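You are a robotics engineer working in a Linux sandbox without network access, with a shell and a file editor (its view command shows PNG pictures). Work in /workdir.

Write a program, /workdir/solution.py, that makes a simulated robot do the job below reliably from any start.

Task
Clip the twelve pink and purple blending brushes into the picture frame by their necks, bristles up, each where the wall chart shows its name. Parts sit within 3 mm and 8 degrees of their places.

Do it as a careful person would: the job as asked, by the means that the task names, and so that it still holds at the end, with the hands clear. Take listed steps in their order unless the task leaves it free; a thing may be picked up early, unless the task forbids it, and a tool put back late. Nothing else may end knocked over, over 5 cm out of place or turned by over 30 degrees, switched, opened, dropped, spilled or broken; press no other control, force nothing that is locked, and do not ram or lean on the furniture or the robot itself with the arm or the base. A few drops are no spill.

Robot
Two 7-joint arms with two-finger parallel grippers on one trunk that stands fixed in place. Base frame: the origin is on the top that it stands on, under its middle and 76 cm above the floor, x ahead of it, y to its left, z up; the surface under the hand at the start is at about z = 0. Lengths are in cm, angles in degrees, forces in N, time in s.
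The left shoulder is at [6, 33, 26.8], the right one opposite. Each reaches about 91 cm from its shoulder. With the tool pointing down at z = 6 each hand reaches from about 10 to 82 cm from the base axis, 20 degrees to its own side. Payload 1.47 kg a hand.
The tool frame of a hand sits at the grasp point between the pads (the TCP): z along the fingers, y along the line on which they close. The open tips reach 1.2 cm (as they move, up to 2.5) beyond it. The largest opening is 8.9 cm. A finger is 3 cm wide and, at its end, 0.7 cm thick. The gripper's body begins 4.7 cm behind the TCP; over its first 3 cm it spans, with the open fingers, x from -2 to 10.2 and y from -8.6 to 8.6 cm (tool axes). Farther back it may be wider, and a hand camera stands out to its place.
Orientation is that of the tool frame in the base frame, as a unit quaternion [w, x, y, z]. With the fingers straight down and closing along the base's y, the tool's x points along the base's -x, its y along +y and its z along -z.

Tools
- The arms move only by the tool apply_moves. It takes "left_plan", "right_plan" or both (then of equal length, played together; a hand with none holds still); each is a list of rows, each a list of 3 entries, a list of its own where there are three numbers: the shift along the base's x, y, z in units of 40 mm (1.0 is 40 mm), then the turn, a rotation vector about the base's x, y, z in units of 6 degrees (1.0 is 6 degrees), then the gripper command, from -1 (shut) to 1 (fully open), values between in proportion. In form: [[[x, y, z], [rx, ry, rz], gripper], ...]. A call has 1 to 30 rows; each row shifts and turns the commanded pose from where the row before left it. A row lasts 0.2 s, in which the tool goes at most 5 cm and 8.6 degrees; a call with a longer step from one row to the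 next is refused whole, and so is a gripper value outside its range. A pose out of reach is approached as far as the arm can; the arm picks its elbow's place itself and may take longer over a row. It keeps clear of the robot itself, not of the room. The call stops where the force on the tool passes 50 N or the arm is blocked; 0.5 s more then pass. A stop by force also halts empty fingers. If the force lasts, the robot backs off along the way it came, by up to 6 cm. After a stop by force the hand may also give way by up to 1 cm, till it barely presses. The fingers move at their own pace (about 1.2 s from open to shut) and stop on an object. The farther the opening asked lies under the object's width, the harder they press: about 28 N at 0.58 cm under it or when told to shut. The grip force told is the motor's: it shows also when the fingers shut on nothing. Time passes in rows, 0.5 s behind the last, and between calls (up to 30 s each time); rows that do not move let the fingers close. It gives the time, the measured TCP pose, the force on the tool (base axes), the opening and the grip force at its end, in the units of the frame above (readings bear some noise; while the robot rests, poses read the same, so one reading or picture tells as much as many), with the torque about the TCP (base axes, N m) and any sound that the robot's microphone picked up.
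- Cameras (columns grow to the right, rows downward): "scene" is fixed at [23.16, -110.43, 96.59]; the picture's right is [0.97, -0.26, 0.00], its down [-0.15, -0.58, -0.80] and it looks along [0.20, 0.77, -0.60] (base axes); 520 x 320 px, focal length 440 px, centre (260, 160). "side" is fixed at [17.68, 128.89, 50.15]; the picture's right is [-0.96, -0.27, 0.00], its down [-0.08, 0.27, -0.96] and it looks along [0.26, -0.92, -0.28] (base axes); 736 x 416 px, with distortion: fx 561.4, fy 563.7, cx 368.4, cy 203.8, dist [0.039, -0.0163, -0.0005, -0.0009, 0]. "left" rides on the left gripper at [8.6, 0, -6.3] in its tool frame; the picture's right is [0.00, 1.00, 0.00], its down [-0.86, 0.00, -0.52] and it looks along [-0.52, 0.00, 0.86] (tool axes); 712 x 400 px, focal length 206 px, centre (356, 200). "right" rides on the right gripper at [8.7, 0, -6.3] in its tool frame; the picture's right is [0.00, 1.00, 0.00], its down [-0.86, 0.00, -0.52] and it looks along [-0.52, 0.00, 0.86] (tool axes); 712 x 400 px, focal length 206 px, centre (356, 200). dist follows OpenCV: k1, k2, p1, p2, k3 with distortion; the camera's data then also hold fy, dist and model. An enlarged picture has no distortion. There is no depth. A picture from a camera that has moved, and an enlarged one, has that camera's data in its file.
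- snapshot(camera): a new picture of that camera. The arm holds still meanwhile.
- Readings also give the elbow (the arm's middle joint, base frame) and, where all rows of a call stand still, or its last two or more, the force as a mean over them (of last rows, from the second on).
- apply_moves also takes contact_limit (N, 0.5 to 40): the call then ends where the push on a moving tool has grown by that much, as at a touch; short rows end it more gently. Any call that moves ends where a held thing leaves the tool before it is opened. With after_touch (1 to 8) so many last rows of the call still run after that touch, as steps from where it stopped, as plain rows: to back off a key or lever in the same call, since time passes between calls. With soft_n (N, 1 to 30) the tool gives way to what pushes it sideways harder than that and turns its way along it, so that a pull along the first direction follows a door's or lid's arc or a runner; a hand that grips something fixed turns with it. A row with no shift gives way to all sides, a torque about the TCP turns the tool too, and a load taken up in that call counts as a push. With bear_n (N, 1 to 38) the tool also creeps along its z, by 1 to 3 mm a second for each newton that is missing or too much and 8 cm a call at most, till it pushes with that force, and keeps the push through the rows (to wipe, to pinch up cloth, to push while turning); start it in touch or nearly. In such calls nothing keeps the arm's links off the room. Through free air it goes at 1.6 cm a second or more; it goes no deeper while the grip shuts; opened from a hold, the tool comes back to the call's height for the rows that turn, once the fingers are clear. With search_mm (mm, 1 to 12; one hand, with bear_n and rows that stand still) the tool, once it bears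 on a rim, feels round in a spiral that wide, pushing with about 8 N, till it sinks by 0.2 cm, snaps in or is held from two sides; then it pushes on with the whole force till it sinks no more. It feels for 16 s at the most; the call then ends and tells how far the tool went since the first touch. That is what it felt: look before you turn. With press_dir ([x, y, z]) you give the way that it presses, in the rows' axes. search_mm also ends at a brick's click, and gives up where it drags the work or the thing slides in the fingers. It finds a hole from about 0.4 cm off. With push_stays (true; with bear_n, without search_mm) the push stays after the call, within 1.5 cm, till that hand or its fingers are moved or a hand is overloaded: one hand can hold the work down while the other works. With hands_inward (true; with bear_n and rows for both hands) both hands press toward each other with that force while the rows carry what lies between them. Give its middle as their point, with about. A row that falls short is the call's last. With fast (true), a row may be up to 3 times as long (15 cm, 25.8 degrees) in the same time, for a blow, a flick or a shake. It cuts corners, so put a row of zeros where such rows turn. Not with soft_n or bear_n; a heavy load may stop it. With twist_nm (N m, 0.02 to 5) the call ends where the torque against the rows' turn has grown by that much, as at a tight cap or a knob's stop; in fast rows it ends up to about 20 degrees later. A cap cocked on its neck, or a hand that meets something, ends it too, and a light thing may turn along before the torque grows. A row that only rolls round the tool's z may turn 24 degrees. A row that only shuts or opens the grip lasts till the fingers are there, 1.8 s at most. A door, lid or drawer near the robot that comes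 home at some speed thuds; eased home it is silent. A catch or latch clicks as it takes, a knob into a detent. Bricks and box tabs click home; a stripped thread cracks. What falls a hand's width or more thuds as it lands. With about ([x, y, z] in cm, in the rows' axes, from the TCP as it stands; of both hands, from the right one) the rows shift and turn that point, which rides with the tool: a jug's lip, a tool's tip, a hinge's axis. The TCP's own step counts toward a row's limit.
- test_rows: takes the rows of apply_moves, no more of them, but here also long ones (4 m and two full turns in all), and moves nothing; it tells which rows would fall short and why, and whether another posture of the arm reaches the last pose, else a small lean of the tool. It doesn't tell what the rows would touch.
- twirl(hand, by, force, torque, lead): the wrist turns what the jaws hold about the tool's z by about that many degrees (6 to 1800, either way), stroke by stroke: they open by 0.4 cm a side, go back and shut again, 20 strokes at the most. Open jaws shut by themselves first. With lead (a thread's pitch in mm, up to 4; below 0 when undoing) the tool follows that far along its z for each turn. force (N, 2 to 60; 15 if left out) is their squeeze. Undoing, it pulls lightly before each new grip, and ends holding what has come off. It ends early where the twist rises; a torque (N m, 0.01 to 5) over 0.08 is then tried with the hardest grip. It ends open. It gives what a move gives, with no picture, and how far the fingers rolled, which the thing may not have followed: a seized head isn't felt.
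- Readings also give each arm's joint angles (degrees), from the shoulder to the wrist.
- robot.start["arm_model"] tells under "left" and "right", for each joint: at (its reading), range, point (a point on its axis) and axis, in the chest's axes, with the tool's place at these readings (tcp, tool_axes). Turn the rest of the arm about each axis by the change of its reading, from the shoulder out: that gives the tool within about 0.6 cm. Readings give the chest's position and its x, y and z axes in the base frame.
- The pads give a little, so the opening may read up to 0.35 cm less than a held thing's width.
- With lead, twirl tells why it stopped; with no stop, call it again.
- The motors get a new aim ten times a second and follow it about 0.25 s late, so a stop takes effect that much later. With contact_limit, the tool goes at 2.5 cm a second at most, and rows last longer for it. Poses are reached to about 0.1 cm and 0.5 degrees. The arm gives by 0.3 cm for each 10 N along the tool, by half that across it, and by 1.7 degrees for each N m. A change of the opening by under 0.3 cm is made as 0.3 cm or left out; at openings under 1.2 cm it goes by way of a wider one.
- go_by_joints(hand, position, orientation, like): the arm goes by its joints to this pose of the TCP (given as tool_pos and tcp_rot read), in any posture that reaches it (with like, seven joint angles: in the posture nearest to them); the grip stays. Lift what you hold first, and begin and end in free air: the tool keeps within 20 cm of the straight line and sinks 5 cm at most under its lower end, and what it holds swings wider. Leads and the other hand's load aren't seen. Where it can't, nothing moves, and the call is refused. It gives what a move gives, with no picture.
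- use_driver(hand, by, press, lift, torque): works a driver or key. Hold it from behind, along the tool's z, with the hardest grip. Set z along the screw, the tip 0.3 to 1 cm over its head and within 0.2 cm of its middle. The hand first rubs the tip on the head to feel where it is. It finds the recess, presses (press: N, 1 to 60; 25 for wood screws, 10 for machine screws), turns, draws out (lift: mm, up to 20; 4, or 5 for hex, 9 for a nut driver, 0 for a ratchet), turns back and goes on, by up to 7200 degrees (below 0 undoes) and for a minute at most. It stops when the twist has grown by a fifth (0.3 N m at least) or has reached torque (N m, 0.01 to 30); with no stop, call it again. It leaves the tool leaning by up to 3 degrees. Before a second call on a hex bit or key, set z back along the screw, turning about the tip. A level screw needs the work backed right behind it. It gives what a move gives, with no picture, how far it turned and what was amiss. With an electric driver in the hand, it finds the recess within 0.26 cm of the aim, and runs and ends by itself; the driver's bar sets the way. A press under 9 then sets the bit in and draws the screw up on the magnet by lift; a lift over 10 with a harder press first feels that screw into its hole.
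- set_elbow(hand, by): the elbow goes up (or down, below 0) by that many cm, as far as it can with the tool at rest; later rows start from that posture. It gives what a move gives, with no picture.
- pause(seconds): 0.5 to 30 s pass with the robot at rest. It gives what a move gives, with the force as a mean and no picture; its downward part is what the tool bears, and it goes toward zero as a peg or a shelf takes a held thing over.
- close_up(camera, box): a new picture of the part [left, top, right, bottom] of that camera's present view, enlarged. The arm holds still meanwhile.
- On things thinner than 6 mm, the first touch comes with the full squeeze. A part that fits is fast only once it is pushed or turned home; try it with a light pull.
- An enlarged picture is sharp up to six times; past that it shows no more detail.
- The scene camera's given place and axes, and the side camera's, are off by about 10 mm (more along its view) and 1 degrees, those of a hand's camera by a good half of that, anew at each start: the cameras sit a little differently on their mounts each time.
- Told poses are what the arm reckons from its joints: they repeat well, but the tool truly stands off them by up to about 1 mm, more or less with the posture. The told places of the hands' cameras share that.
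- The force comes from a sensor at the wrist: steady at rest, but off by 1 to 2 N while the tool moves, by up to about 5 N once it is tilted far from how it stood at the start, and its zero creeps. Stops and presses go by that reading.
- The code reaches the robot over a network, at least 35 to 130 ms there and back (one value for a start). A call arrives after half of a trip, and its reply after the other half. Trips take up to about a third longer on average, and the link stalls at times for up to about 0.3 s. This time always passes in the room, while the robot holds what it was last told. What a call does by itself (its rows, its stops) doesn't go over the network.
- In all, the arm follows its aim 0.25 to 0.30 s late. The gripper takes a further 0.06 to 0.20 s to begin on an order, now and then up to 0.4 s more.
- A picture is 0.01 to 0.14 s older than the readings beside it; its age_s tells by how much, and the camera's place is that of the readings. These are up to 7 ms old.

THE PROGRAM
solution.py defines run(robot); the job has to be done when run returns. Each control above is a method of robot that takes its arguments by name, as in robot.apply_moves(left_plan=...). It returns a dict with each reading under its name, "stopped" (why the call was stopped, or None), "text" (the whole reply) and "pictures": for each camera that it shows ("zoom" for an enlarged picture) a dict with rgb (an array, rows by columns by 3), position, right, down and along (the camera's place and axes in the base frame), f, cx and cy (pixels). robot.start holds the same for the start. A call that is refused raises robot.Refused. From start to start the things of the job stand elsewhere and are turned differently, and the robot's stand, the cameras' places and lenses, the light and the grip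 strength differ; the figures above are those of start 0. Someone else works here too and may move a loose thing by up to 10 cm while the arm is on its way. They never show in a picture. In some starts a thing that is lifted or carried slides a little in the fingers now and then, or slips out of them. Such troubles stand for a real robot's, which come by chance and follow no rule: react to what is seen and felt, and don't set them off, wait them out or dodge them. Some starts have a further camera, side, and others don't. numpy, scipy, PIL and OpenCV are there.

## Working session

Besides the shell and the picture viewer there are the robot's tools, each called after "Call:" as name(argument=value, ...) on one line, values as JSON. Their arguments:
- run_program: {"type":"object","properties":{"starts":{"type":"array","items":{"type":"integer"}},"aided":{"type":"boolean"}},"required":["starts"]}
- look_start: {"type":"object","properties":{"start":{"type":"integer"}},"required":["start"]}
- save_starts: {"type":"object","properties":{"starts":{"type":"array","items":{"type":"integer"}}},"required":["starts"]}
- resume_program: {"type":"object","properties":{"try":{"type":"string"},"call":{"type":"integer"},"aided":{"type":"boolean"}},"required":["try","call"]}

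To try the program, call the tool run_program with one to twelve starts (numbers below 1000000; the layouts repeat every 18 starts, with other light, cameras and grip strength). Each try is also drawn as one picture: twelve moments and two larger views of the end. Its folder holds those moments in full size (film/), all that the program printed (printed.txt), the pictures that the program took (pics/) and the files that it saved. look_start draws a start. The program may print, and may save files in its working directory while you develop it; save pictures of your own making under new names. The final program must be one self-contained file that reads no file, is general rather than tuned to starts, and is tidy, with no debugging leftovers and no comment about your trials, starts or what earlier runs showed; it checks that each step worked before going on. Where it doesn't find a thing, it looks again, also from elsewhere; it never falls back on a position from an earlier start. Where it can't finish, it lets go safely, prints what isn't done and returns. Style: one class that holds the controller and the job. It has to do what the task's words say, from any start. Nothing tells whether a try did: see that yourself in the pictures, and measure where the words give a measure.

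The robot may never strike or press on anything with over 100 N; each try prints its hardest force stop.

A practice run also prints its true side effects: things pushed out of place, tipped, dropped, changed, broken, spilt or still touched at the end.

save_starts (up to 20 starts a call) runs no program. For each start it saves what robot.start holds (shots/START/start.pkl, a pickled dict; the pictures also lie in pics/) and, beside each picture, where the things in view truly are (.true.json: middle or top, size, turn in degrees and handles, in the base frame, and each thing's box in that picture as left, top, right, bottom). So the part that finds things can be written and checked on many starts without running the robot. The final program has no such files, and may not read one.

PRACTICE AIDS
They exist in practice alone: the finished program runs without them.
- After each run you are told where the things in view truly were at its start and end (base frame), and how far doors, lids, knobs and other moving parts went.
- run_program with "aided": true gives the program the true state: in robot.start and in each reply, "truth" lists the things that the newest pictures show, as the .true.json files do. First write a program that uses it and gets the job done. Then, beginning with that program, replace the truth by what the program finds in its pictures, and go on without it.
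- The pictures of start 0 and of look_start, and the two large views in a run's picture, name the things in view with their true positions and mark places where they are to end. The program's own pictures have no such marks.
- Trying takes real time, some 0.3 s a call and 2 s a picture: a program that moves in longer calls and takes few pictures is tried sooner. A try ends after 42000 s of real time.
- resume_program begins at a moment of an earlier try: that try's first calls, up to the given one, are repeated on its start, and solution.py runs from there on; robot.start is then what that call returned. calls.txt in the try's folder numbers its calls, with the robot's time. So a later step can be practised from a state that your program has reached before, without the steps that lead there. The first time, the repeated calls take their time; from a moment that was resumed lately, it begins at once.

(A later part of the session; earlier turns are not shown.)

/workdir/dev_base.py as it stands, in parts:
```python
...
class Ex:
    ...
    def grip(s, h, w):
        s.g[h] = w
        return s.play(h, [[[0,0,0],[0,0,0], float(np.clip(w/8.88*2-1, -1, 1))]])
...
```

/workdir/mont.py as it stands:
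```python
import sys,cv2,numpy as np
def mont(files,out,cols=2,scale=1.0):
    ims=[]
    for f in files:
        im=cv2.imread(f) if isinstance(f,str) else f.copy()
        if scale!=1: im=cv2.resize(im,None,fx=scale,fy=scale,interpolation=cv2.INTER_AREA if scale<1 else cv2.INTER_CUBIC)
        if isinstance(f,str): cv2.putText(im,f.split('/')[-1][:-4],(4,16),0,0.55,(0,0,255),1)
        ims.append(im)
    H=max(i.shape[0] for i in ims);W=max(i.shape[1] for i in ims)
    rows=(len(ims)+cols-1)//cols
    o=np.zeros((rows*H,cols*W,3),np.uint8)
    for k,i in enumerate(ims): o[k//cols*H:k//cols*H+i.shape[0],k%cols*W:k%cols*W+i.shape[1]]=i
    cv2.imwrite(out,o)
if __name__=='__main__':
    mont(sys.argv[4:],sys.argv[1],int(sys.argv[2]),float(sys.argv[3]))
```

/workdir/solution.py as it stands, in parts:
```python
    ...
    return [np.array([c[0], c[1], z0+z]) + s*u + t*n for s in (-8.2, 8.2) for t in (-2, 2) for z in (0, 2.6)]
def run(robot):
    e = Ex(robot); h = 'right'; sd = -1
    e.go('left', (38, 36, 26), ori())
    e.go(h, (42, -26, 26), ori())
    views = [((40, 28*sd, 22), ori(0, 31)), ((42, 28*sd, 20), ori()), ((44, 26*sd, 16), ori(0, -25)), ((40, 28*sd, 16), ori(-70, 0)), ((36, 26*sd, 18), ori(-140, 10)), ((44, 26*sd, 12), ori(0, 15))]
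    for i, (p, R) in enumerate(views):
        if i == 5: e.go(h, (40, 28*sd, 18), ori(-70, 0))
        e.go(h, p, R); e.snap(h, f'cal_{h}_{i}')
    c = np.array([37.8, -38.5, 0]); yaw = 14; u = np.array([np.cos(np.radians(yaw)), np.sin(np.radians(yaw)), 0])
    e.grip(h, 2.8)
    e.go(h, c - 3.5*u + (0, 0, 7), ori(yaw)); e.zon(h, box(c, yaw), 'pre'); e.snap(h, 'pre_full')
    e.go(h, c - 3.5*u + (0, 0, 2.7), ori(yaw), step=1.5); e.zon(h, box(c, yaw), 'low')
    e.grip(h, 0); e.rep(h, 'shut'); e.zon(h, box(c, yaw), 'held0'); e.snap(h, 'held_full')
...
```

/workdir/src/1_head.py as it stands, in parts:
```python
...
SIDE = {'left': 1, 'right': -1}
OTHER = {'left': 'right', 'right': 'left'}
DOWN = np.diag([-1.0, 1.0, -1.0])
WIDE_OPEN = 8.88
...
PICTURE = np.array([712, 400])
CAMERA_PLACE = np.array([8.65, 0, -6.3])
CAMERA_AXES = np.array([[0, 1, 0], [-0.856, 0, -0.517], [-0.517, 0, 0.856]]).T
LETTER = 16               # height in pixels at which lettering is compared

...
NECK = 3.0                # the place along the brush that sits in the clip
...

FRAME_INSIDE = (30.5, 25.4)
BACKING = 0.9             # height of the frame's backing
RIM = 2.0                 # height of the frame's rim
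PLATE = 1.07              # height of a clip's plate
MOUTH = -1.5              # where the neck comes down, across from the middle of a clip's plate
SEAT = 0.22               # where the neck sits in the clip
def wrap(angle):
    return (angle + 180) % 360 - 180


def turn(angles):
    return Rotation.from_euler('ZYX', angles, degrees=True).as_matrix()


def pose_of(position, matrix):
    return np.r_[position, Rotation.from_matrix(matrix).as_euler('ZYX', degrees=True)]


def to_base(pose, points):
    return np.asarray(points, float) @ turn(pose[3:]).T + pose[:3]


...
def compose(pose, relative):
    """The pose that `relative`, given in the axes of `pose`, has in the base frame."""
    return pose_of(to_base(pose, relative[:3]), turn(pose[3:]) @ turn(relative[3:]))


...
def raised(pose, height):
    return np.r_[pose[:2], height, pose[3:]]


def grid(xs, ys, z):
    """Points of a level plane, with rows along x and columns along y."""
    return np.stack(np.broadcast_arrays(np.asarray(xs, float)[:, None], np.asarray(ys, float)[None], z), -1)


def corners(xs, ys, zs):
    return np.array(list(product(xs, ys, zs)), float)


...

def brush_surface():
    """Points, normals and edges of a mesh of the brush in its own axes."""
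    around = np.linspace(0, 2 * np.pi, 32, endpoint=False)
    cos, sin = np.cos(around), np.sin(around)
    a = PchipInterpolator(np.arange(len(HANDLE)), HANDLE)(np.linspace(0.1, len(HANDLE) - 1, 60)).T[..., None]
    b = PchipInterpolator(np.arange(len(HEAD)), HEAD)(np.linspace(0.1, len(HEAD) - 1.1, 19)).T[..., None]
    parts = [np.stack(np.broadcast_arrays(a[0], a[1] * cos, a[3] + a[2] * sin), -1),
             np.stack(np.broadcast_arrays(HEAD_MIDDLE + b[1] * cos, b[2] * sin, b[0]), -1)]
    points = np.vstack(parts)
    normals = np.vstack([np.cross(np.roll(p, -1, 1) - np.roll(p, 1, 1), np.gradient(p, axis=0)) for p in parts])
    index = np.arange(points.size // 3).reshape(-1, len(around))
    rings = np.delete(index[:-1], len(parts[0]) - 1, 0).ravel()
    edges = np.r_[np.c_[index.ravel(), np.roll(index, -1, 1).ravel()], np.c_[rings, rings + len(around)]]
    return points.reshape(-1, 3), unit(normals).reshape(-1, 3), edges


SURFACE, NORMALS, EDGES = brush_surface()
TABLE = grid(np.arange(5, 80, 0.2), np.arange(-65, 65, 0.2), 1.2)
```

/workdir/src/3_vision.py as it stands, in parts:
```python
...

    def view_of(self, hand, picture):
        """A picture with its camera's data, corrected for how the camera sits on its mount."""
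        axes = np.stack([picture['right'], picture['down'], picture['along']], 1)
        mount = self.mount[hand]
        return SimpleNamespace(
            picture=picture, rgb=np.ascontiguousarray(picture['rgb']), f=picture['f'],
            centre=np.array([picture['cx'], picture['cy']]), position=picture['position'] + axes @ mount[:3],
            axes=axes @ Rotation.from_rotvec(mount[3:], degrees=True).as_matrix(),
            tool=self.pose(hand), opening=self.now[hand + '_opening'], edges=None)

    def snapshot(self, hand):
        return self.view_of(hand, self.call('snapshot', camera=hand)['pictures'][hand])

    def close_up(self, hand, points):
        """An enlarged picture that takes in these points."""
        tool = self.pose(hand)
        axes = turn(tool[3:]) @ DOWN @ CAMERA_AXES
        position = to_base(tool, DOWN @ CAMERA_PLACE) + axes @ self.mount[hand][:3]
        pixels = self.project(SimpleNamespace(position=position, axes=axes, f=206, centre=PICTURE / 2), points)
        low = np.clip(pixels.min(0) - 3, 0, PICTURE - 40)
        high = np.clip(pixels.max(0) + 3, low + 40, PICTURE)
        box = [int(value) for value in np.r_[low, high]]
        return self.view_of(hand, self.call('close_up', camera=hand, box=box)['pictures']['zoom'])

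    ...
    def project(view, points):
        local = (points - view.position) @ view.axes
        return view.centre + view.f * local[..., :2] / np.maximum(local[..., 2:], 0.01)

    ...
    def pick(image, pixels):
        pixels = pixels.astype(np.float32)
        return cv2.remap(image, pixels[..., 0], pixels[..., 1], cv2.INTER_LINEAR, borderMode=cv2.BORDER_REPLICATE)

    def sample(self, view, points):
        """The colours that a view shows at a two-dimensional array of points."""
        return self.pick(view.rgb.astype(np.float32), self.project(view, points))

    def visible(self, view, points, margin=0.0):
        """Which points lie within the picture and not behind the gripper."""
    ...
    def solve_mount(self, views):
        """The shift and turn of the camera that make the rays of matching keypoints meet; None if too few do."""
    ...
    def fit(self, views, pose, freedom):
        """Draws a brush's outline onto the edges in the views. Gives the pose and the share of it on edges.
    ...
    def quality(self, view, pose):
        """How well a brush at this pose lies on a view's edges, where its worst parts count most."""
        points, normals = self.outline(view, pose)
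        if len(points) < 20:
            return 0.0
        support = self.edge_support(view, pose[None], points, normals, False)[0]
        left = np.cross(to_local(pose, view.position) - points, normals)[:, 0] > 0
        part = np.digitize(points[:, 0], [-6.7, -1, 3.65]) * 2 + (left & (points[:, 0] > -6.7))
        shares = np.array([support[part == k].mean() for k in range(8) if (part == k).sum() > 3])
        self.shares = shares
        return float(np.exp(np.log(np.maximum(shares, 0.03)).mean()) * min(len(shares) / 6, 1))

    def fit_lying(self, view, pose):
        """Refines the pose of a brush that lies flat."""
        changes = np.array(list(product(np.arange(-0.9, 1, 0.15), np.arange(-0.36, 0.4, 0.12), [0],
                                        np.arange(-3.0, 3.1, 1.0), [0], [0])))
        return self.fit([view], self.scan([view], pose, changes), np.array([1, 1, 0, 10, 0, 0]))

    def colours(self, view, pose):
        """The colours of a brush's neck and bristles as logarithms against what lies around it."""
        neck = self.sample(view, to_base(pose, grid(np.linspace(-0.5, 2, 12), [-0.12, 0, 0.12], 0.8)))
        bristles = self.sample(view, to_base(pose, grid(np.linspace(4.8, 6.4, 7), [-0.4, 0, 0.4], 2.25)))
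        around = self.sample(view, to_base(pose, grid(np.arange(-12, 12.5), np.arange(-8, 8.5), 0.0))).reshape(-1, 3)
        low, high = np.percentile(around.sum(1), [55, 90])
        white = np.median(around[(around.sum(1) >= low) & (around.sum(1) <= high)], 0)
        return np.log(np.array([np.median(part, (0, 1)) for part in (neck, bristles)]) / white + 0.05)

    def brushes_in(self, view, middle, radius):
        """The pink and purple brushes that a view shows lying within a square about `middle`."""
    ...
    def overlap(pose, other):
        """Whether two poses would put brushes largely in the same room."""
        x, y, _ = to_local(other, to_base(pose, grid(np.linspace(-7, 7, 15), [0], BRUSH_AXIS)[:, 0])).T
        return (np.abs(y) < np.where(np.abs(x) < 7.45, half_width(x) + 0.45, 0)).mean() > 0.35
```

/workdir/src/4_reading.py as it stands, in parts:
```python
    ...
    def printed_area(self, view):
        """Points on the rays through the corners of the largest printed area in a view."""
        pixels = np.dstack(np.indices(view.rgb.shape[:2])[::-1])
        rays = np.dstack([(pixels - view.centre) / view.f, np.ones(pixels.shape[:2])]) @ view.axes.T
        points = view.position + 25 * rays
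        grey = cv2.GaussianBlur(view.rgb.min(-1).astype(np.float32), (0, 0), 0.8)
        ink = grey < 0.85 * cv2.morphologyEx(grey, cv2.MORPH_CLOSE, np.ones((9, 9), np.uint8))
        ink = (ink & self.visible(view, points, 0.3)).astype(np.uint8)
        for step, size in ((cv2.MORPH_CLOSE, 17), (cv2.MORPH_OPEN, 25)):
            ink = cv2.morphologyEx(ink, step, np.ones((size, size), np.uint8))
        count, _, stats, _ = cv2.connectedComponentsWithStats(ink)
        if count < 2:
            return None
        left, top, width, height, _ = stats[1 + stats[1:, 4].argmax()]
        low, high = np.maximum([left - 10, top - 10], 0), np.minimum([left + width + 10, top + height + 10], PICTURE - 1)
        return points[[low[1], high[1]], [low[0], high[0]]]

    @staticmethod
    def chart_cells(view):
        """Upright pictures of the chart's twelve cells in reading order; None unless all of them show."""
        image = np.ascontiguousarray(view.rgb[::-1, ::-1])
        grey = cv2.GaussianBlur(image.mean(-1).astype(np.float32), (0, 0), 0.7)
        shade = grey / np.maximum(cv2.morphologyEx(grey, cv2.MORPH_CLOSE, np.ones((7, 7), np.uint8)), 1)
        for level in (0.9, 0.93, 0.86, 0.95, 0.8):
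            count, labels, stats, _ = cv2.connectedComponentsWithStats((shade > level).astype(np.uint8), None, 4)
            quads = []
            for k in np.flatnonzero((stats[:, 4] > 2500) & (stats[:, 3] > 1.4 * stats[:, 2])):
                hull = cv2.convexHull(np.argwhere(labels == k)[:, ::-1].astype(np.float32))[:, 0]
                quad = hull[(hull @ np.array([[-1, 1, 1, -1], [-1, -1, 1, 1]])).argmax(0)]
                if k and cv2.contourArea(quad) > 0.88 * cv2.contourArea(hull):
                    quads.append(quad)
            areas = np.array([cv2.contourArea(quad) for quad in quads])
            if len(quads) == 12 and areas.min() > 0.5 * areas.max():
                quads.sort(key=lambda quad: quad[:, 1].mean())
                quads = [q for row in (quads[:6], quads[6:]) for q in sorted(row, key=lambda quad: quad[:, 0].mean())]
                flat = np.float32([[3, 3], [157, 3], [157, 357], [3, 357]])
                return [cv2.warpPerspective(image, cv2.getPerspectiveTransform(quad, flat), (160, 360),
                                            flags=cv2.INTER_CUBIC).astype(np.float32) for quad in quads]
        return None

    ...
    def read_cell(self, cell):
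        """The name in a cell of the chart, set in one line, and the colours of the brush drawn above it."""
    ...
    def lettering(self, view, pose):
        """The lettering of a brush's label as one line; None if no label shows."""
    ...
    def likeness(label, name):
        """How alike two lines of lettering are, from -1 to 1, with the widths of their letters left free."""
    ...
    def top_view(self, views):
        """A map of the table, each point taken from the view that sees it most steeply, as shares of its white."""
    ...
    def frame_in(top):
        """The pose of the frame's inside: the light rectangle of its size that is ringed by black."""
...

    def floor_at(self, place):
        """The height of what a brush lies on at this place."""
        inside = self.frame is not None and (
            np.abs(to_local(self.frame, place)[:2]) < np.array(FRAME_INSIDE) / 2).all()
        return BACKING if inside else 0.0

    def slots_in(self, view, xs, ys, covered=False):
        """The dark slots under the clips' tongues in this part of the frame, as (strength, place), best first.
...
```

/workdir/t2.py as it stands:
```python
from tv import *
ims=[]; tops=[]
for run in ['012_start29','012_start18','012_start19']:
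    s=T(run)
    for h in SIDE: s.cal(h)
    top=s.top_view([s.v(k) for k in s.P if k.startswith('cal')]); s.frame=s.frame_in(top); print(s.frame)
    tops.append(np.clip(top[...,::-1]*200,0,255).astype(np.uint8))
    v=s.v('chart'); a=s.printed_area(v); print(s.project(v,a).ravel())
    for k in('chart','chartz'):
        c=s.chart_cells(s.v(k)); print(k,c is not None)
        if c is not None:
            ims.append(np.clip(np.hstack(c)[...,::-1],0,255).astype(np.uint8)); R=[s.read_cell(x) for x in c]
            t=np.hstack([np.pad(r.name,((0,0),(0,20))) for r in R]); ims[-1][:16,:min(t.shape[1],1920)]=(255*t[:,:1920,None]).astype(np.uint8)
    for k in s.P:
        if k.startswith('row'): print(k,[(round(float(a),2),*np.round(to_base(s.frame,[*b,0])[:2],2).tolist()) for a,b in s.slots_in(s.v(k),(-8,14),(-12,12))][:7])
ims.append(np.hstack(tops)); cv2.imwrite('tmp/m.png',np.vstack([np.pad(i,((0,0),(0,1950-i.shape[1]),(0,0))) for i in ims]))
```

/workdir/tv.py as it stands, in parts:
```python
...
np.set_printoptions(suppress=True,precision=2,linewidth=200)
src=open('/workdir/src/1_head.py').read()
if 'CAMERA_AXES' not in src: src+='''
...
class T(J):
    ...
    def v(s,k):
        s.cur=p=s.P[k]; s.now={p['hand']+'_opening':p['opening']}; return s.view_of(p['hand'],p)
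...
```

```bash
cd /workdir && cat > src/2_control.py <<'E'
class BrushRack:
    """The controller of both arms and the job that they do."""

    def __init__(self, robot):
        self.robot = robot
        self.now = dict(robot.start)
        self.grip = {hand: WIDE_OPEN for hand in SIDE}
        self.mount = {hand: np.zeros(6) for hand in SIDE}
        self.cells = []           # what the chart shows for each clip
        self.frame = None         # pose of the frame's inside
        self.clips = []           # places of the clips in the frame's axes, in the chart's order
        self.free = None          # map of the distance to the nearest thing on the table
        self.brushes = []         # the brushes that lie loose
        self.clipped = {}         # the brushes that sit in their clips, by clip
        self.carried = None       # the brush in hand
        self.holder = None        # the hand that holds the frame down, and where

    # ---------------------------------------------------------------- moving

    def call(self, name, **arguments):
        reply = getattr(self.robot, name)(**arguments)
        self.now.update(reply)
        return reply

    def pose(self, hand):
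        w, x, y, z = self.now[hand + '_tcp_rot']
        return pose_of(self.now[hand + '_tool_pos'], Rotation.from_quat([x, y, z, w]).as_matrix() @ DOWN)

    def row(self, hand, shift=(0, 0, 0), spin=(0, 0, 0)):
        return [[float(v) / 4 for v in shift], [float(v) / 6 for v in spin], 2 * self.grip[hand] / WIDE_OPEN - 1]

    def rows(self, hand, poses, stride, swing):
        """Rows that lead through these poses in steps of at most `stride` cm and `swing` degrees."""
        rows, here = [], self.pose(hand)
        for goal in poses:
            change = difference(goal, here)
            count = int(np.ceil(max(np.linalg.norm(change[:3]) / stride, np.abs(change[3:]).sum() / swing, 1e-6)))
            for _ in range(count):
                after = here + change / count
                spin = Rotation.from_matrix(turn(after[3:]) @ turn(here[3:]).T).as_rotvec(degrees=True)
                rows.append(self.row(hand, after[:3] - here[:3], spin))
                here = after
        return rows

    def move(self, hand, *poses, stride=4.0, **options):
        """Goes through these poses. False if the hand was stopped or fell short."""
        rows = self.rows(hand, poses, stride, 8.0)
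        for first in range(0, len(rows), 30):
            if self.call('apply_moves', **{hand + '_plan': rows[first:first + 30]}, **options)['stopped']:
                return False
        miss = np.abs(difference(poses[-1], self.pose(hand)))
        return miss[:3].max() < 0.6 and miss[3:].max() < 3

    def reaches(self, hand, *poses):
        return 'fall short' not in self.robot.test_rows(**{hand + '_plan': self.rows(hand, poses, 25, 45)})['text']

    def set_grip(self, hand, opening):
        self.grip[hand] = float(np.clip(opening, 0, WIDE_OPEN))
        self.call('apply_moves', **{hand + '_plan': [self.row(hand)]})
        return self.now[hand + '_opening']

    def rise(self, hand, height):
        pose = self.pose(hand)
        return pose[2] > height - 0.3 or self.move(hand, raised(pose, height), stride=2.5)

    def shoulder(self, hand):
        return np.array(self.robot.start['arm_model'][hand]['point'][0][:2])

    def bearing(self, hand, place):
        x, y = place[:2] - self.shoulder(hand)
        return np.degrees(np.arctan2(y, x))

    def joint_sense(self, hand):
        return np.sign(self.robot.start['arm_model'][hand]['axis'][0][2])

    def route(self, hand, goal, height):
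        """Poses that lead up to `height`, across and down to the goal, turning the way that the wrist allows."""
        start, end = (raised(pose, max(pose[2], height)) for pose in (self.pose(hand), goal))
        change, sense = difference(end, start), self.joint_sense(hand)
        wrist = self.now[hand + '_joint angles'][6] + sense * (
            self.bearing(hand, end) - self.bearing(hand, start) - change[3])
        if abs(wrist) > 185:
            change[3] += 360 * sense * np.sign(wrist)
        return [start, start + change / 2, end, goal]

    def travel(self, hand, goal, height=CRUISE):
        """Goes to a pose over the top of what lies on the table, if need be in another posture of the arm."""
        route = self.route(hand, goal, height)
        if self.reaches(hand, *route):
            return self.move(hand, *route)
        bearing, sense = self.bearing(hand, goal), self.joint_sense(hand)
        upright = [sense * bearing, -10, 0, 130, 0, 60, np.clip(wrap(sense * (bearing - goal[3]) - 180), -170, 170)]
        x, y, z, w = Rotation.from_matrix(turn(goal[3:]) @ DOWN).as_quat().tolist()
        try:
            self.rise(hand, HIGH)
            self.call('go_by_joints', hand=hand, position=raised(goal, max(goal[2], HIGH))[:3].tolist(),
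                      orientation=[w, x, y, z], like=[float(angle) for angle in upright])
        except self.robot.Refused:
            return False
        return self.reaches(hand, goal) and self.move(hand, goal)

    def park(self, hand):
        """Takes an empty hand out of the other's way."""
        self.release_frame(hand)
        place = np.r_[self.shoulder(hand) + [27, 14 * SIDE[hand]], HIGH]
        if np.linalg.norm(self.pose(hand)[:3] - place) > 2:
            self.travel(hand, np.r_[place, self.bearing(hand, place) + 180, 0, 0])

    def make_room(self, hand, place):
        """Frees this hand for work at a place, and takes the other one away if it is near."""
        self.release_frame(hand)
        other = OTHER[hand]
        if SIDE[other] * (self.pose(other)[1] - place[1]) < (22 if self.holder else 30):
            self.park(other)

    def look_at(self, hand, place, height):
        """A picture of a place from about this far above it; None if the hand can't get there."""
        self.make_room(hand, place)
        if self.carried is None:
            self.grip[hand] = WIDE_OPEN
        bearing, distance = self.bearing(hand, place), np.linalg.norm(place[:2] - self.shoulder(hand))
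        reach = np.clip(distance, 31, 62)
        angles = [bearing + 180, 15 - np.degrees(np.arctan2(reach - distance, height)), 0]
        camera = np.r_[self.shoulder(hand), height] + turn([bearing, 0, 0]) @ [reach, 0, 0]
        if self.travel(hand, np.r_[camera - turn(angles) @ DOWN @ CAMERA_PLACE, angles]):
            return self.snapshot(hand)
        return None

E
python - <<'E'
import re
p='/workdir/src/1_head.py'; s=open(p).read()
s=s.replace("""LETTER = 16 ""","""CRUISE = 12.0             # heights of the TCP for an empty hand, for carrying and for a change of posture
CARRY = 8.0
HIGH = 21.0
LETTER = 16 """)
s=s.replace('''def turn(angles):''','''def difference(pose, other):
    return np.r_[pose[:3] - other[:3], wrap(pose[3:] - other[3:])]


def turn(angles):''')
s=s.replace('''def brush_surface():''','''def rim_height(points):
    """The height of the frame above its backing at these points, which are given in its axes."""
    out = (np.abs(points[..., :2]) - np.array(FRAME_INSIDE) / 2).max(-1)
    return np.interp(out, [-0.1, 0, 1.6], [0, 0.35, RIM - BACKING])


def around(pose, length=7.9, width=1.6):
    """The corners of a box that holds a brush at this pose."""
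    return to_base(pose, corners([-length, length], [-width, width], [0, 2.5]))


def brush_surface():''')
s=s.replace("""    around = np.linspace(0, 2 * np.pi, 32, endpoint=False)
    cos, sin = np.cos(around), np.sin(around)""","""    ring = np.linspace(0, 2 * np.pi, 32, endpoint=False)
    cos, sin = np.cos(ring), np.sin(ring)""").replace("len(around)","len(ring)")
s=s.replace("RIM = 2.0                 # height of the frame's rim\n","RIM = 2.0                 # height of the frame's rim\nRIM_WIDTH = 5.5\n")
open(p,'w').write(s+'\n')

p='/workdir/src/3_vision.py'; s=open(p).read()
a=s.index('    def view_of('); b=s.index('    def snapshot(')
s=s[:a]+'''    def view_of(self, hand, picture):
        """A picture with its camera's data and the state of its hand."""
        view = SimpleNamespace(
            rgb=np.ascontiguousarray(picture['rgb']), f=picture['f'], centre=np.array([picture['cx'], picture['cy']]),
            position=np.array(picture['position']), axes=np.c_[picture['right'], picture['down'], picture['along']],
            tool=self.pose(hand), opening=self.now[hand + '_opening'], edges=None)
        return self.correct(view, self.mount[hand])

    @staticmethod
    def correct(view, mount):
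        """Allows for how the camera sits on its mount."""
        view.position = view.position + view.axes @ mount[:3]
        view.axes = view.axes @ Rotation.from_rotvec(mount[3:], degrees=True).as_matrix()
        return view

'''+s[b:]
a=s.index("        axes = turn(tool[3:]) @ DOWN @ CAMERA_AXES"); b=s.index("        low = np.clip(pixels.min(0) - 3")
s=s[:a]+'''        camera = SimpleNamespace(position=to_base(tool, DOWN @ CAMERA_PLACE), axes=turn(tool[3:]) @ DOWN @ CAMERA_AXES,
                                 f=206, centre=PICTURE / 2)
        pixels = self.project(self.correct(camera, self.mount[hand]), points)
'''+s[b:]
s=s.replace("        self.shares = shares\n","")
s=s.replace("        around = self.sample(view, to_base(pose, grid(np.arange(-12","        near = self.sample(view, to_base(pose, grid(np.arange(-12").replace("np.percentile(around.sum(1), [55, 90])","np.percentile(near.sum(1), [55, 90])").replace("np.median(around[(around.sum(1) >= low) & (around.sum(1) <= high)], 0)","np.median(near[(near.sum(1) >= low) & (near.sum(1) <= high)], 0)")
open(p,'w').write(s+'\n')

p='/workdir/src/4_reading.py'; s=open(p).read()
a=s.index("    @staticmethod\n    def frame_in"); b=s.index("    def floor_at")
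s=s[:a]+'''    def frame_in(self, top):
        """The pose of the frame's inside, a light rectangle ringed by black; None if the map shows none."""
        light = np.where(top.max(-1) > 0, np.clip(6 * top.max(-1) - 2.7, -1, 1), 0).astype(np.float32)
        share = np.linspace(-1, 1, 100)
        edge = np.r_[share + 1j, share - 1j, 1j * share + 1, 1j * share - 1]
        edge = edge.real * FRAME_INSIDE[0] / 2 + 1j * edge.imag * FRAME_INSIDE[1] / 2
        outward = np.repeat([1j, -1j, 1, -1], 100)
        depths = np.array([-0.7, -0.4, -0.15, 0.15, 0.4, 0.7])[:, None]
        ring, weights = edge + depths * outward, -np.sign(depths) * np.ones(400) / 2400
        best = (-1, None)
        for yaw in range(-44, 45, 2):
            cells = np.round(ring * np.exp(1j * np.radians(yaw)) / CELL) + 110 + 110j
            kernel = np.zeros((221, 221), np.float32)
            np.add.at(kernel, (cells.real.astype(int), cells.imag.astype(int)), weights)
            score = cv2.filter2D(light, -1, kernel, borderType=cv2.BORDER_CONSTANT)
            if score.max() > best[0]:
                best = (score.max(), np.r_[TABLE[np.unravel_index(score.argmax(), score.shape)][:2], yaw])

        def contrast(guess):
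            cells = (ring * np.exp(1j * np.radians(guess[2])) + complex(*(guess[:2] - TABLE[0, 0, :2]))) / CELL
            return (self.pick(light, np.dstack([cells.imag, cells.real])) * weights).sum()

        guess = best[1]
        for step in (0.1, 0.1, 0.05, 0.025):
            guess = max(guess + corners([-1, 0, 1], [-1, 0, 1], [-4, 0, 4]) * step, key=contrast)
        return np.r_[guess[:2], BACKING, guess[2], 0, 0] if contrast(guess) > 0.5 else None

    def room_in(self, top):
        """A map of how far each point of the table is from anything that lies on it or wasn't seen."""
        tints = self.tints(200 * top, 1.0)
        slope = np.linalg.norm(np.dstack(np.gradient(tints, axis=(0, 1))), axis=-1)
        bare = (slope < 0.04) & (top.min(-1) > 0.55) & (np.ptp(top, axis=-1) < 0.15)
        bare[[0, -1]] = bare[:, [0, -1]] = False
        return cv2.distanceTransform(bare.astype(np.uint8), cv2.DIST_L2, 5) * CELL

'''+s[b:]
s=s.replace("                if k and cv2.contourArea(quad) > 0.88 * cv2.contourArea(hull):","                whole = (quad > 1).all() and (quad < PICTURE - 2).all()\n                if k and whole and cv2.contourArea(quad) > 0.88 * cv2.contourArea(hull):")
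s=s.replace("ink = grey < 0.85 * cv2","ink = grey < 0.9 * cv2").replace("((cv2.MORPH_CLOSE, 17), (cv2.MORPH_OPEN, 25))","((cv2.MORPH_CLOSE, 21), (cv2.MORPH_OPEN, 31))")
open(p,'w').write(s)
p='/workdir/src/1_head.py'; s=open(p).read()
s=s.replace("TABLE = grid(np.arange(5, 80, 0.2), np.arange(-65, 65, 0.2), 1.2)","CELL = 0.2                # the map of the table: its step and its points\nTABLE = grid(np.arange(5, 80, CELL), np.arange(-65, 65, CELL), 1.2)")
open(p,'w').write(s.rstrip()+'\n\n\n')
E
python t2.py | grep -v row
```

```text
[39.9 -1.3  0.9  0.2  0.   0. ]
[218.99  62.01 470.99 266.  ]
chart False
chartz False
[44.7  3.8  0.9  0.3  0.   0. ]
[249.02  73.01 498.98 259.99]
chart False
chartz False
[44.9  13.95  0.9   0.    0.    0.  ]
[ 16.02  -0.02 535.98 258.01]
chart False
chartz False
```

```bash
cd /workdir && python - <<'E'
from tv import *
ims=[]
for run in ['012_start29','012_start18','012_start19']:
    s=T(run); v=s.v('chart'); print(v.tool); ims.append(v.rgb[...,::-1].copy())
    grey = cv2.GaussianBlur(v.rgb.min(-1).astype(np.float32), (0, 0), 0.8)
    ink = grey < 0.9 * cv2.morphologyEx(grey, cv2.MORPH_CLOSE, np.ones((9, 9), np.uint8))
    ims.append(np.dstack([ink*255]*3).astype(np.uint8))
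mont(ims,'tmp/m.png',2,1)
E
```

```text
[ 47.95   1.03  30.08   0.5  -67.82  -0.34]
[ 47.96   1.1   30.08  -0.17 -67.32  -0.17]
[ 47.97  16.99  29.94  -0.17 -67.92   0.25]
```

View /workdir/tmp/m.png

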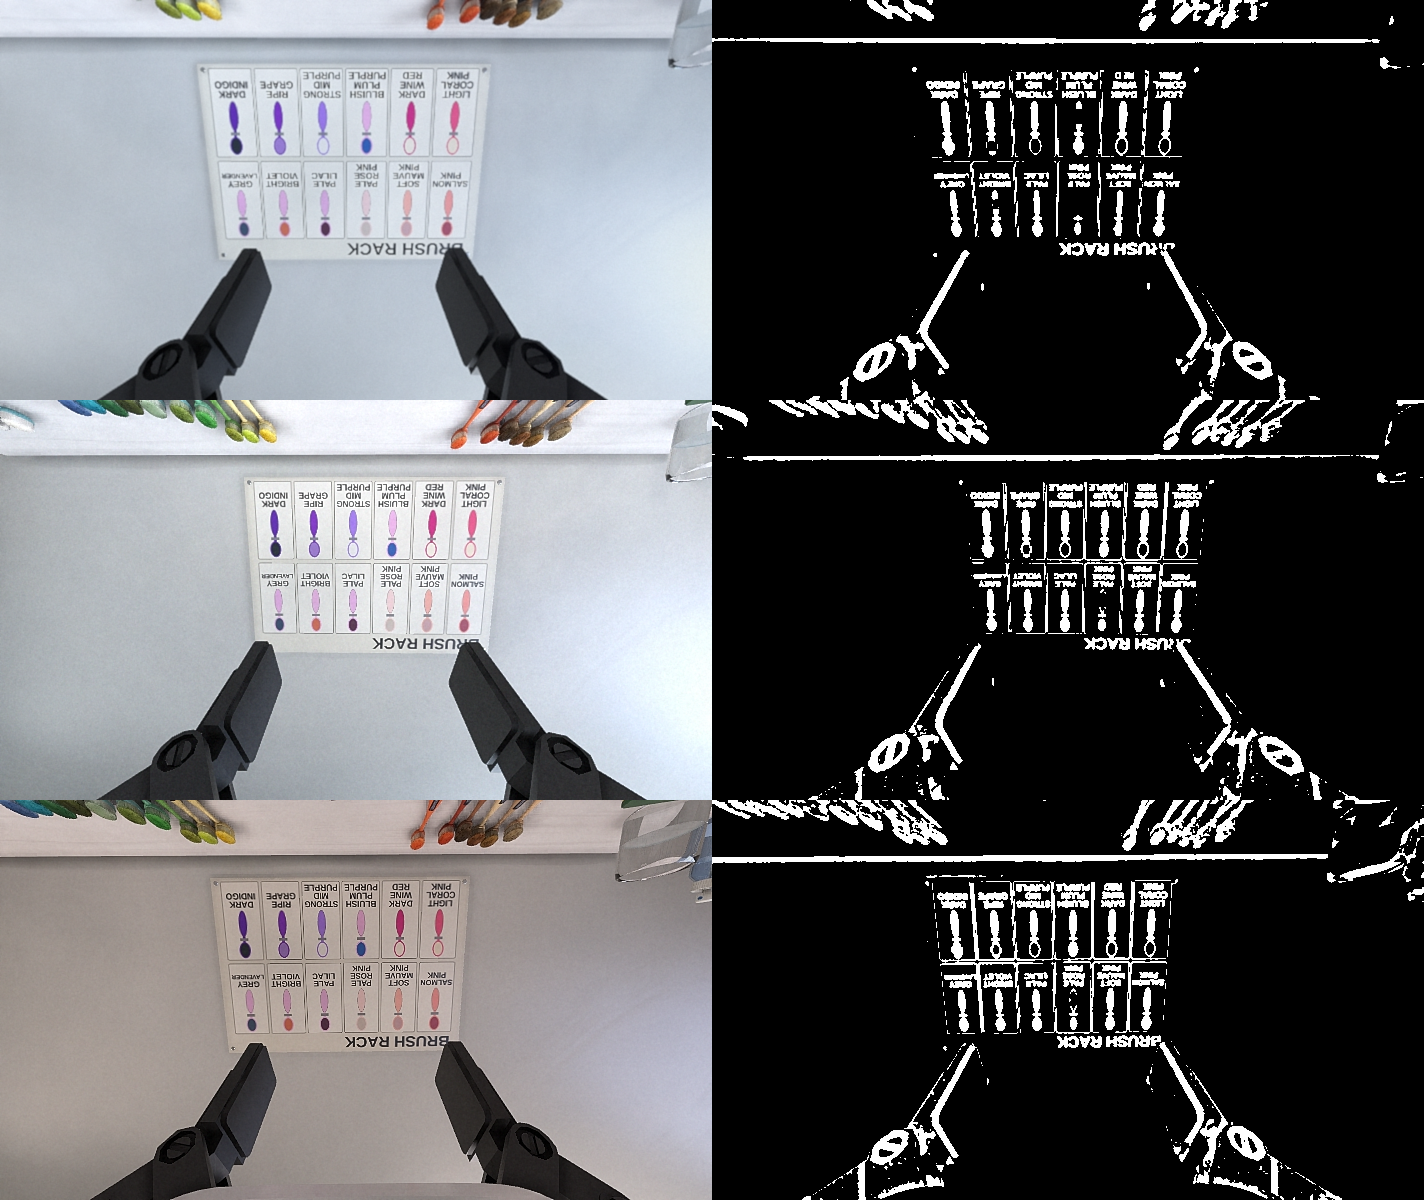

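```bash
cd /workdir && python - <<'E'
p='/workdir/src/4_reading.py'; s=open(p).read()
s=s.replace("""        ink = (ink & self.visible(view, points, 0.3)).astype(np.uint8)
""","""        ink = (ink & self.visible(view, points, 0.3)).astype(np.uint8)
        lines = cv2.morphologyEx(ink, cv2.MORPH_OPEN, np.ones((1, 51), np.uint8))
        ink[cv2.dilate(lines, np.ones((5, 25), np.uint8)) > 0] = 0
""")
open(p,'w').write(s+'' if s.endswith('\n\n') else s+'\n')
E
python t2.py | grep -v row | grep -v chart
cat > src/5_job.py <<'E'
    # ---------------------------------------------------------------- getting to know the scene

    def read_chart(self):
        """Reads the twelve cells of the chart on the wall ahead."""
        for hand, x, y, z in (('right', 48, 2, 30), ('left', 48, 12, 30), ('right', 50, -8, 32), ('left', 42, 4, 34)):
            self.make_room(hand, np.array([x, y]))
            if not self.travel(hand, np.array([x, y, z, 0, -68, 0.0])):
                continue
            area = self.printed_area(self.snapshot(hand))
            cells = None if area is None else self.chart_cells(self.close_up(hand, area))
            self.cells = [self.read_cell(cell) for cell in cells or []]
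            if self.cells and all(self.cells):
                return
        raise RuntimeError('the chart could not be read')

    def calibrate(self, hand):
        """Finds how a hand's camera sits on its mount, from views of its side of the table. Gives these views."""
        views, side = [], SIDE[hand]
        for shift in (0, -6, 6):
            self.make_room(hand, np.array([32, (28 + shift) * side]))
            for x, y, z, yaw, pitch in SURVEY:
                if self.travel(hand, np.array([x, (y + shift) * side, z, yaw * side, pitch, 0.0])):
                    views.append(self.snapshot(hand))
            mount = self.solve_mount(views)
            if mount is not None:
                self.mount[hand] = mount
                return [self.correct(view, mount) for view in views]
        raise RuntimeError(f'the {hand} camera could not be calibrated')

    def nearer_hand(self, place):
        return min(SIDE, key=lambda hand: np.linalg.norm(place[:2] - self.shoulder(hand)))

    def find_frame(self, hand):
        """Looks for the frame from above. Gives the view."""
        places = [np.array([46.0, y]) for y in (4, -8, 16)]
        for place in places if self.frame is None else [self.frame] + places:
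            view = self.look_at(hand, place, 38)
            frame = self.frame_in(self.top_view([view])) if view else None
            if frame is not None:
                self.frame = frame
                return view
        raise RuntimeError('the frame was not found')

    def find_clips(self):
        """Finds the two rows of six clips, each of which lies about where the necks of a row of brushes come."""
        hand = self.nearer_hand(self.frame)
        width = FRAME_INSIDE[1] / 2 - 1
        for x in NECK + np.array([1, -1]) * FRAME_INSIDE[0] / 4:
            for ahead, height, yaw in ((1.5, 11, 180), (0, 14, 180), (-1.5, 11, 0), (3, 13, 180)):
                self.make_room(hand, self.frame)
                if not self.travel(hand, compose(self.frame, np.array([x + ahead, 0, height, yaw, 0, 0]))):
                    continue
                view = self.close_up(hand, to_base(self.frame, corners([x - 3, x + 3], [-width, width], [0])))
                slots = self.slots_in(view, (x - 2, x + 2), (-width, width))
                strengths = [strength for strength, _ in slots] + [0] * 7
                row = np.array(sorted((place for _, place in slots[:6]), key=lambda place: -place[1]))
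                if strengths[5] > 1.25 * strengths[6] and np.ptp(row[:, 0]) < 1.2 and np.diff(row[:, 1]).max() < -2.6:
                    self.clips += list(row)
                    break
            else:
                raise RuntimeError('the clips were not found')

    def read_label(self, view, pose):
        """How well the label of a brush at this pose matches each cell of the chart."""
        label = self.lettering(view, pose)
        return None if label is None else np.array([self.likeness(label, cell.name) for cell in self.cells])

    def note_brushes(self, view, place, radius):
        """Brings the list of loose brushes up to date with what a view shows about a place."""
        def shown(pose):
            axis = to_base(pose, grid(np.linspace(-7.5, 7.5, 7), [-1, 1], 1))
            return np.abs(pose[:2] - place[:2]).max() < radius and self.visible(view, axis).all()

        found = [brush for brush in self.brushes_in(view, place, radius) if shown(brush.pose) and not any(
            self.overlap(brush.pose, other.pose) for other in self.clipped.values())]
        for old, new in product(self.brushes, found):
            if np.abs(difference(old.pose, new.pose)[:4] / [1, 1, 1, 8]).max() < 0.8:
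                new.reading = old.reading
        self.brushes = found + [old for old in self.brushes if not shown(old.pose) and not any(
            self.overlap(old.pose, new.pose) for new in found)]

    def look_around(self, place, height=25, radius=14):
        """Looks for brushes about a place, and reads the labels of those that are new."""
        hand = self.nearer_hand(place)
        view = self.look_at(hand, place, height)
        if view is None:
            return None
        self.note_brushes(view, place, radius)
        for brush in self.brushes:
            if brush.reading is None and np.linalg.norm(brush.pose[:2] - place[:2]) < radius:
                near = self.close_up(hand, around(brush.pose))
                pose, quality = self.fit([near], brush.pose, LYING)
                brush.reading = self.read_label(near, pose)
        return view

    def prepare(self):
        self.read_chart()
        views = self.calibrate('right') + self.calibrate('left')
        views.append(self.find_frame('right'))
        self.find_clips()
        for side, (x, y) in product(SIDE.values(), ((36, 30), (20, 30))):
            views.append(self.look_around(np.array([x, y * side], float), 28))
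        self.free = self.room_in(self.top_view([view for view in views if view]))

    def run(self):
        self.prepare()
E
python - <<'E'
p='/workdir/src/1_head.py'; s=open(p).read()
s=s.replace("""FRAME_INSIDE = (30.5""","""LYING = np.array([1, 1, 0, 10, 0, 0])     # how far a fit may move a brush that lies flat

# Poses of the left hand for calibrating its camera, mirrored for the right one: x, y, z, yaw, pitch.
SURVEY = [(32, 28, 22, 180, 31), (30, 28, 20, 180, 0), (28, 26, 16, 180, -25), (28, 26, 12, 180, 15),
          (32, 28, 16, 110, 0), (36, 26, 18, -105, 10)]

FRAME_INSIDE = (30.5""")
open(p,'w').write(s)
p='/workdir/src/3_vision.py'; s=open(p).read()
s=s.replace("np.array([1, 1, 0, 10, 0, 0]))","LYING)")
open(p,'w').write(s)
E
cat > src/dev_tail.py <<'E'


import pickle, time, traceback, sys, os
np.set_printoptions(suppress=True, precision=2, linewidth=220)
LOG = open('log.txt', 'w')
def log(*a):
    print(*a, file=LOG, flush=True)

class Dev(BrushRack):
    def __init__(s, robot):
        super().__init__(robot); s.views = []; s.true = None
    def call(s, name, **kw):
        s.n = getattr(s, 'n', 0) + 1
        r = super().call(name, **kw)
        if r.get('truth') is not None: s.true = r['truth']
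        if r['stopped'] and 'contact_limit' not in kw or r['stopped'] and 'touch' not in str(r['stopped']) and 'contact' not in str(r['stopped']): log('   STOP', s.now['clock'], name, str(r['stopped'])[:260])
        if name == 'go_by_joints': log('   BY JOINTS', kw['hand'], np.round(kw['position'], 1), np.round(s.now[kw['hand'] + '_joint angles']))
        for k in r:
            if 'sound' in k and r[k]: log('   SOUND', s.now['clock'], r[k])
        return r
    def view_of(s, hand, picture):
        v = super().view_of(hand, picture)
        f = sys._getframe(2); v.tag = f.f_code.co_name + '<' + f.f_back.f_code.co_name
        v.hand = hand; v.truth = s.true; v.clock = s.now['clock']; v.k = len(s.views); v.joints = s.now[hand + '_joint angles']
        v.carried = None if s.carried is None else {k: np.copy(x) for k, x in vars(s.carried).items() if isinstance(x, np.ndarray)}
        v.frame = s.frame
        s.views.append(v); return v
    def tb(s):
        return np.array([(*t['centre'], t['yaw'], t['tilt']) for t in s.true or [] if t['name'] == 'blending brush']).reshape(-1, 5)
    def dump(s):
        out = []
        for v in s.views:
            d = dict(vars(v)); d['edges'] = None; d['rgb'] = cv2.imencode('.png', v.rgb)[1]; out.append(d)
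        plain = lambda L: [vars(b) for b in L]
        pickle.dump(dict(views=out, mount=s.mount, cells=plain([c for c in s.cells if c]), frame=s.frame, clips=s.clips, free=s.free,
                         brushes=plain(s.brushes)), open('dev.pkl', 'wb'))

def traced(name):
    f = getattr(BrushRack, name)
    def g(s, *a, **k):
        def short(x):
            if isinstance(x, SimpleNamespace): return f'v{x.k}' if hasattr(x, 'k') else 'B' + str(getattr(x, 'pose', ''))
            if isinstance(x, (list, tuple)): return '[' + ','.join(short(y) for y in x[:7]) + ']'
            if isinstance(x, np.ndarray) and x.size > 20: return 'A'
            if isinstance(x, (float, np.floating)): return f'{x:.2f}'
            return str(x)
        s.depth = getattr(s, 'depth', 0) + 1
        try: r = getattr(super(Dev, s), name)(*a, **k)
        finally: s.depth -= 1
        log(' ' * s.depth + f"{s.now['clock']:.0f}s v{len(s.views) - 1} {name}({', '.join(short(x) for x in a)}) -> {short(r)}")
        return r
    setattr(Dev, name, g)
for n in TRACE: traced(n)

def run(robot):
    d = Dev(robot); t = time.time()
    try:
        d.run()
    except Exception:
        traceback.print_exc(file=sys.stdout); log(traceback.format_exc())
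    finally:
        log('mount', d.mount, 'frame', d.frame)
        if d.clips: log('clips', to_base(d.frame, np.c_[d.clips, np.zeros(len(d.clips))])[:, :2].ravel())
        for b in d.brushes: log('loose', b.pose, round(b.quality, 2), None if b.reading is None else (int(b.reading.argmax()), np.sort(b.reading)[-2:]))
        print('real', round(time.time() - t), 'clock', d.now['clock'], 'views', len(d.views), 'calls', d.n)
        d.dump()
E
cat > build.py <<'E'
import sys,glob
src=''.join(open(f).read() for f in sorted(glob.glob('/workdir/src/[1-9]_*.py')))
if 'final' in sys.argv:
    src+='\n\ndef run(robot):\n    BrushRack(robot).run()\n'
else:
    src+='\nTRACE='+repr(open('/workdir/src/trace.txt').read().split())+open('/workdir/src/dev_tail.py').read()
    for a in sys.argv[1:]:
        if a.endswith('.py'): src+='\n'+open(a).read()
open('/workdir/solution.py','w').write(src); compile(src,'s','exec'); print(src.count('\n'),'lines')
E
echo "read_chart solve_mount frame_in slots_in read_label look_around" > src/trace.txt
python build.py
```

```text
[39.9 -1.3  0.9  0.2  0.   0. ]
[218.99  62.01 470.99 266.  ]
[44.7  3.8  0.9  0.3  0.   0. ]
[249.02  73.01 498.98 259.99]
[44.9  13.95  0.9   0.    0.    0.  ]
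[212.01  64.99 468.99 258.01]
911 lines
```

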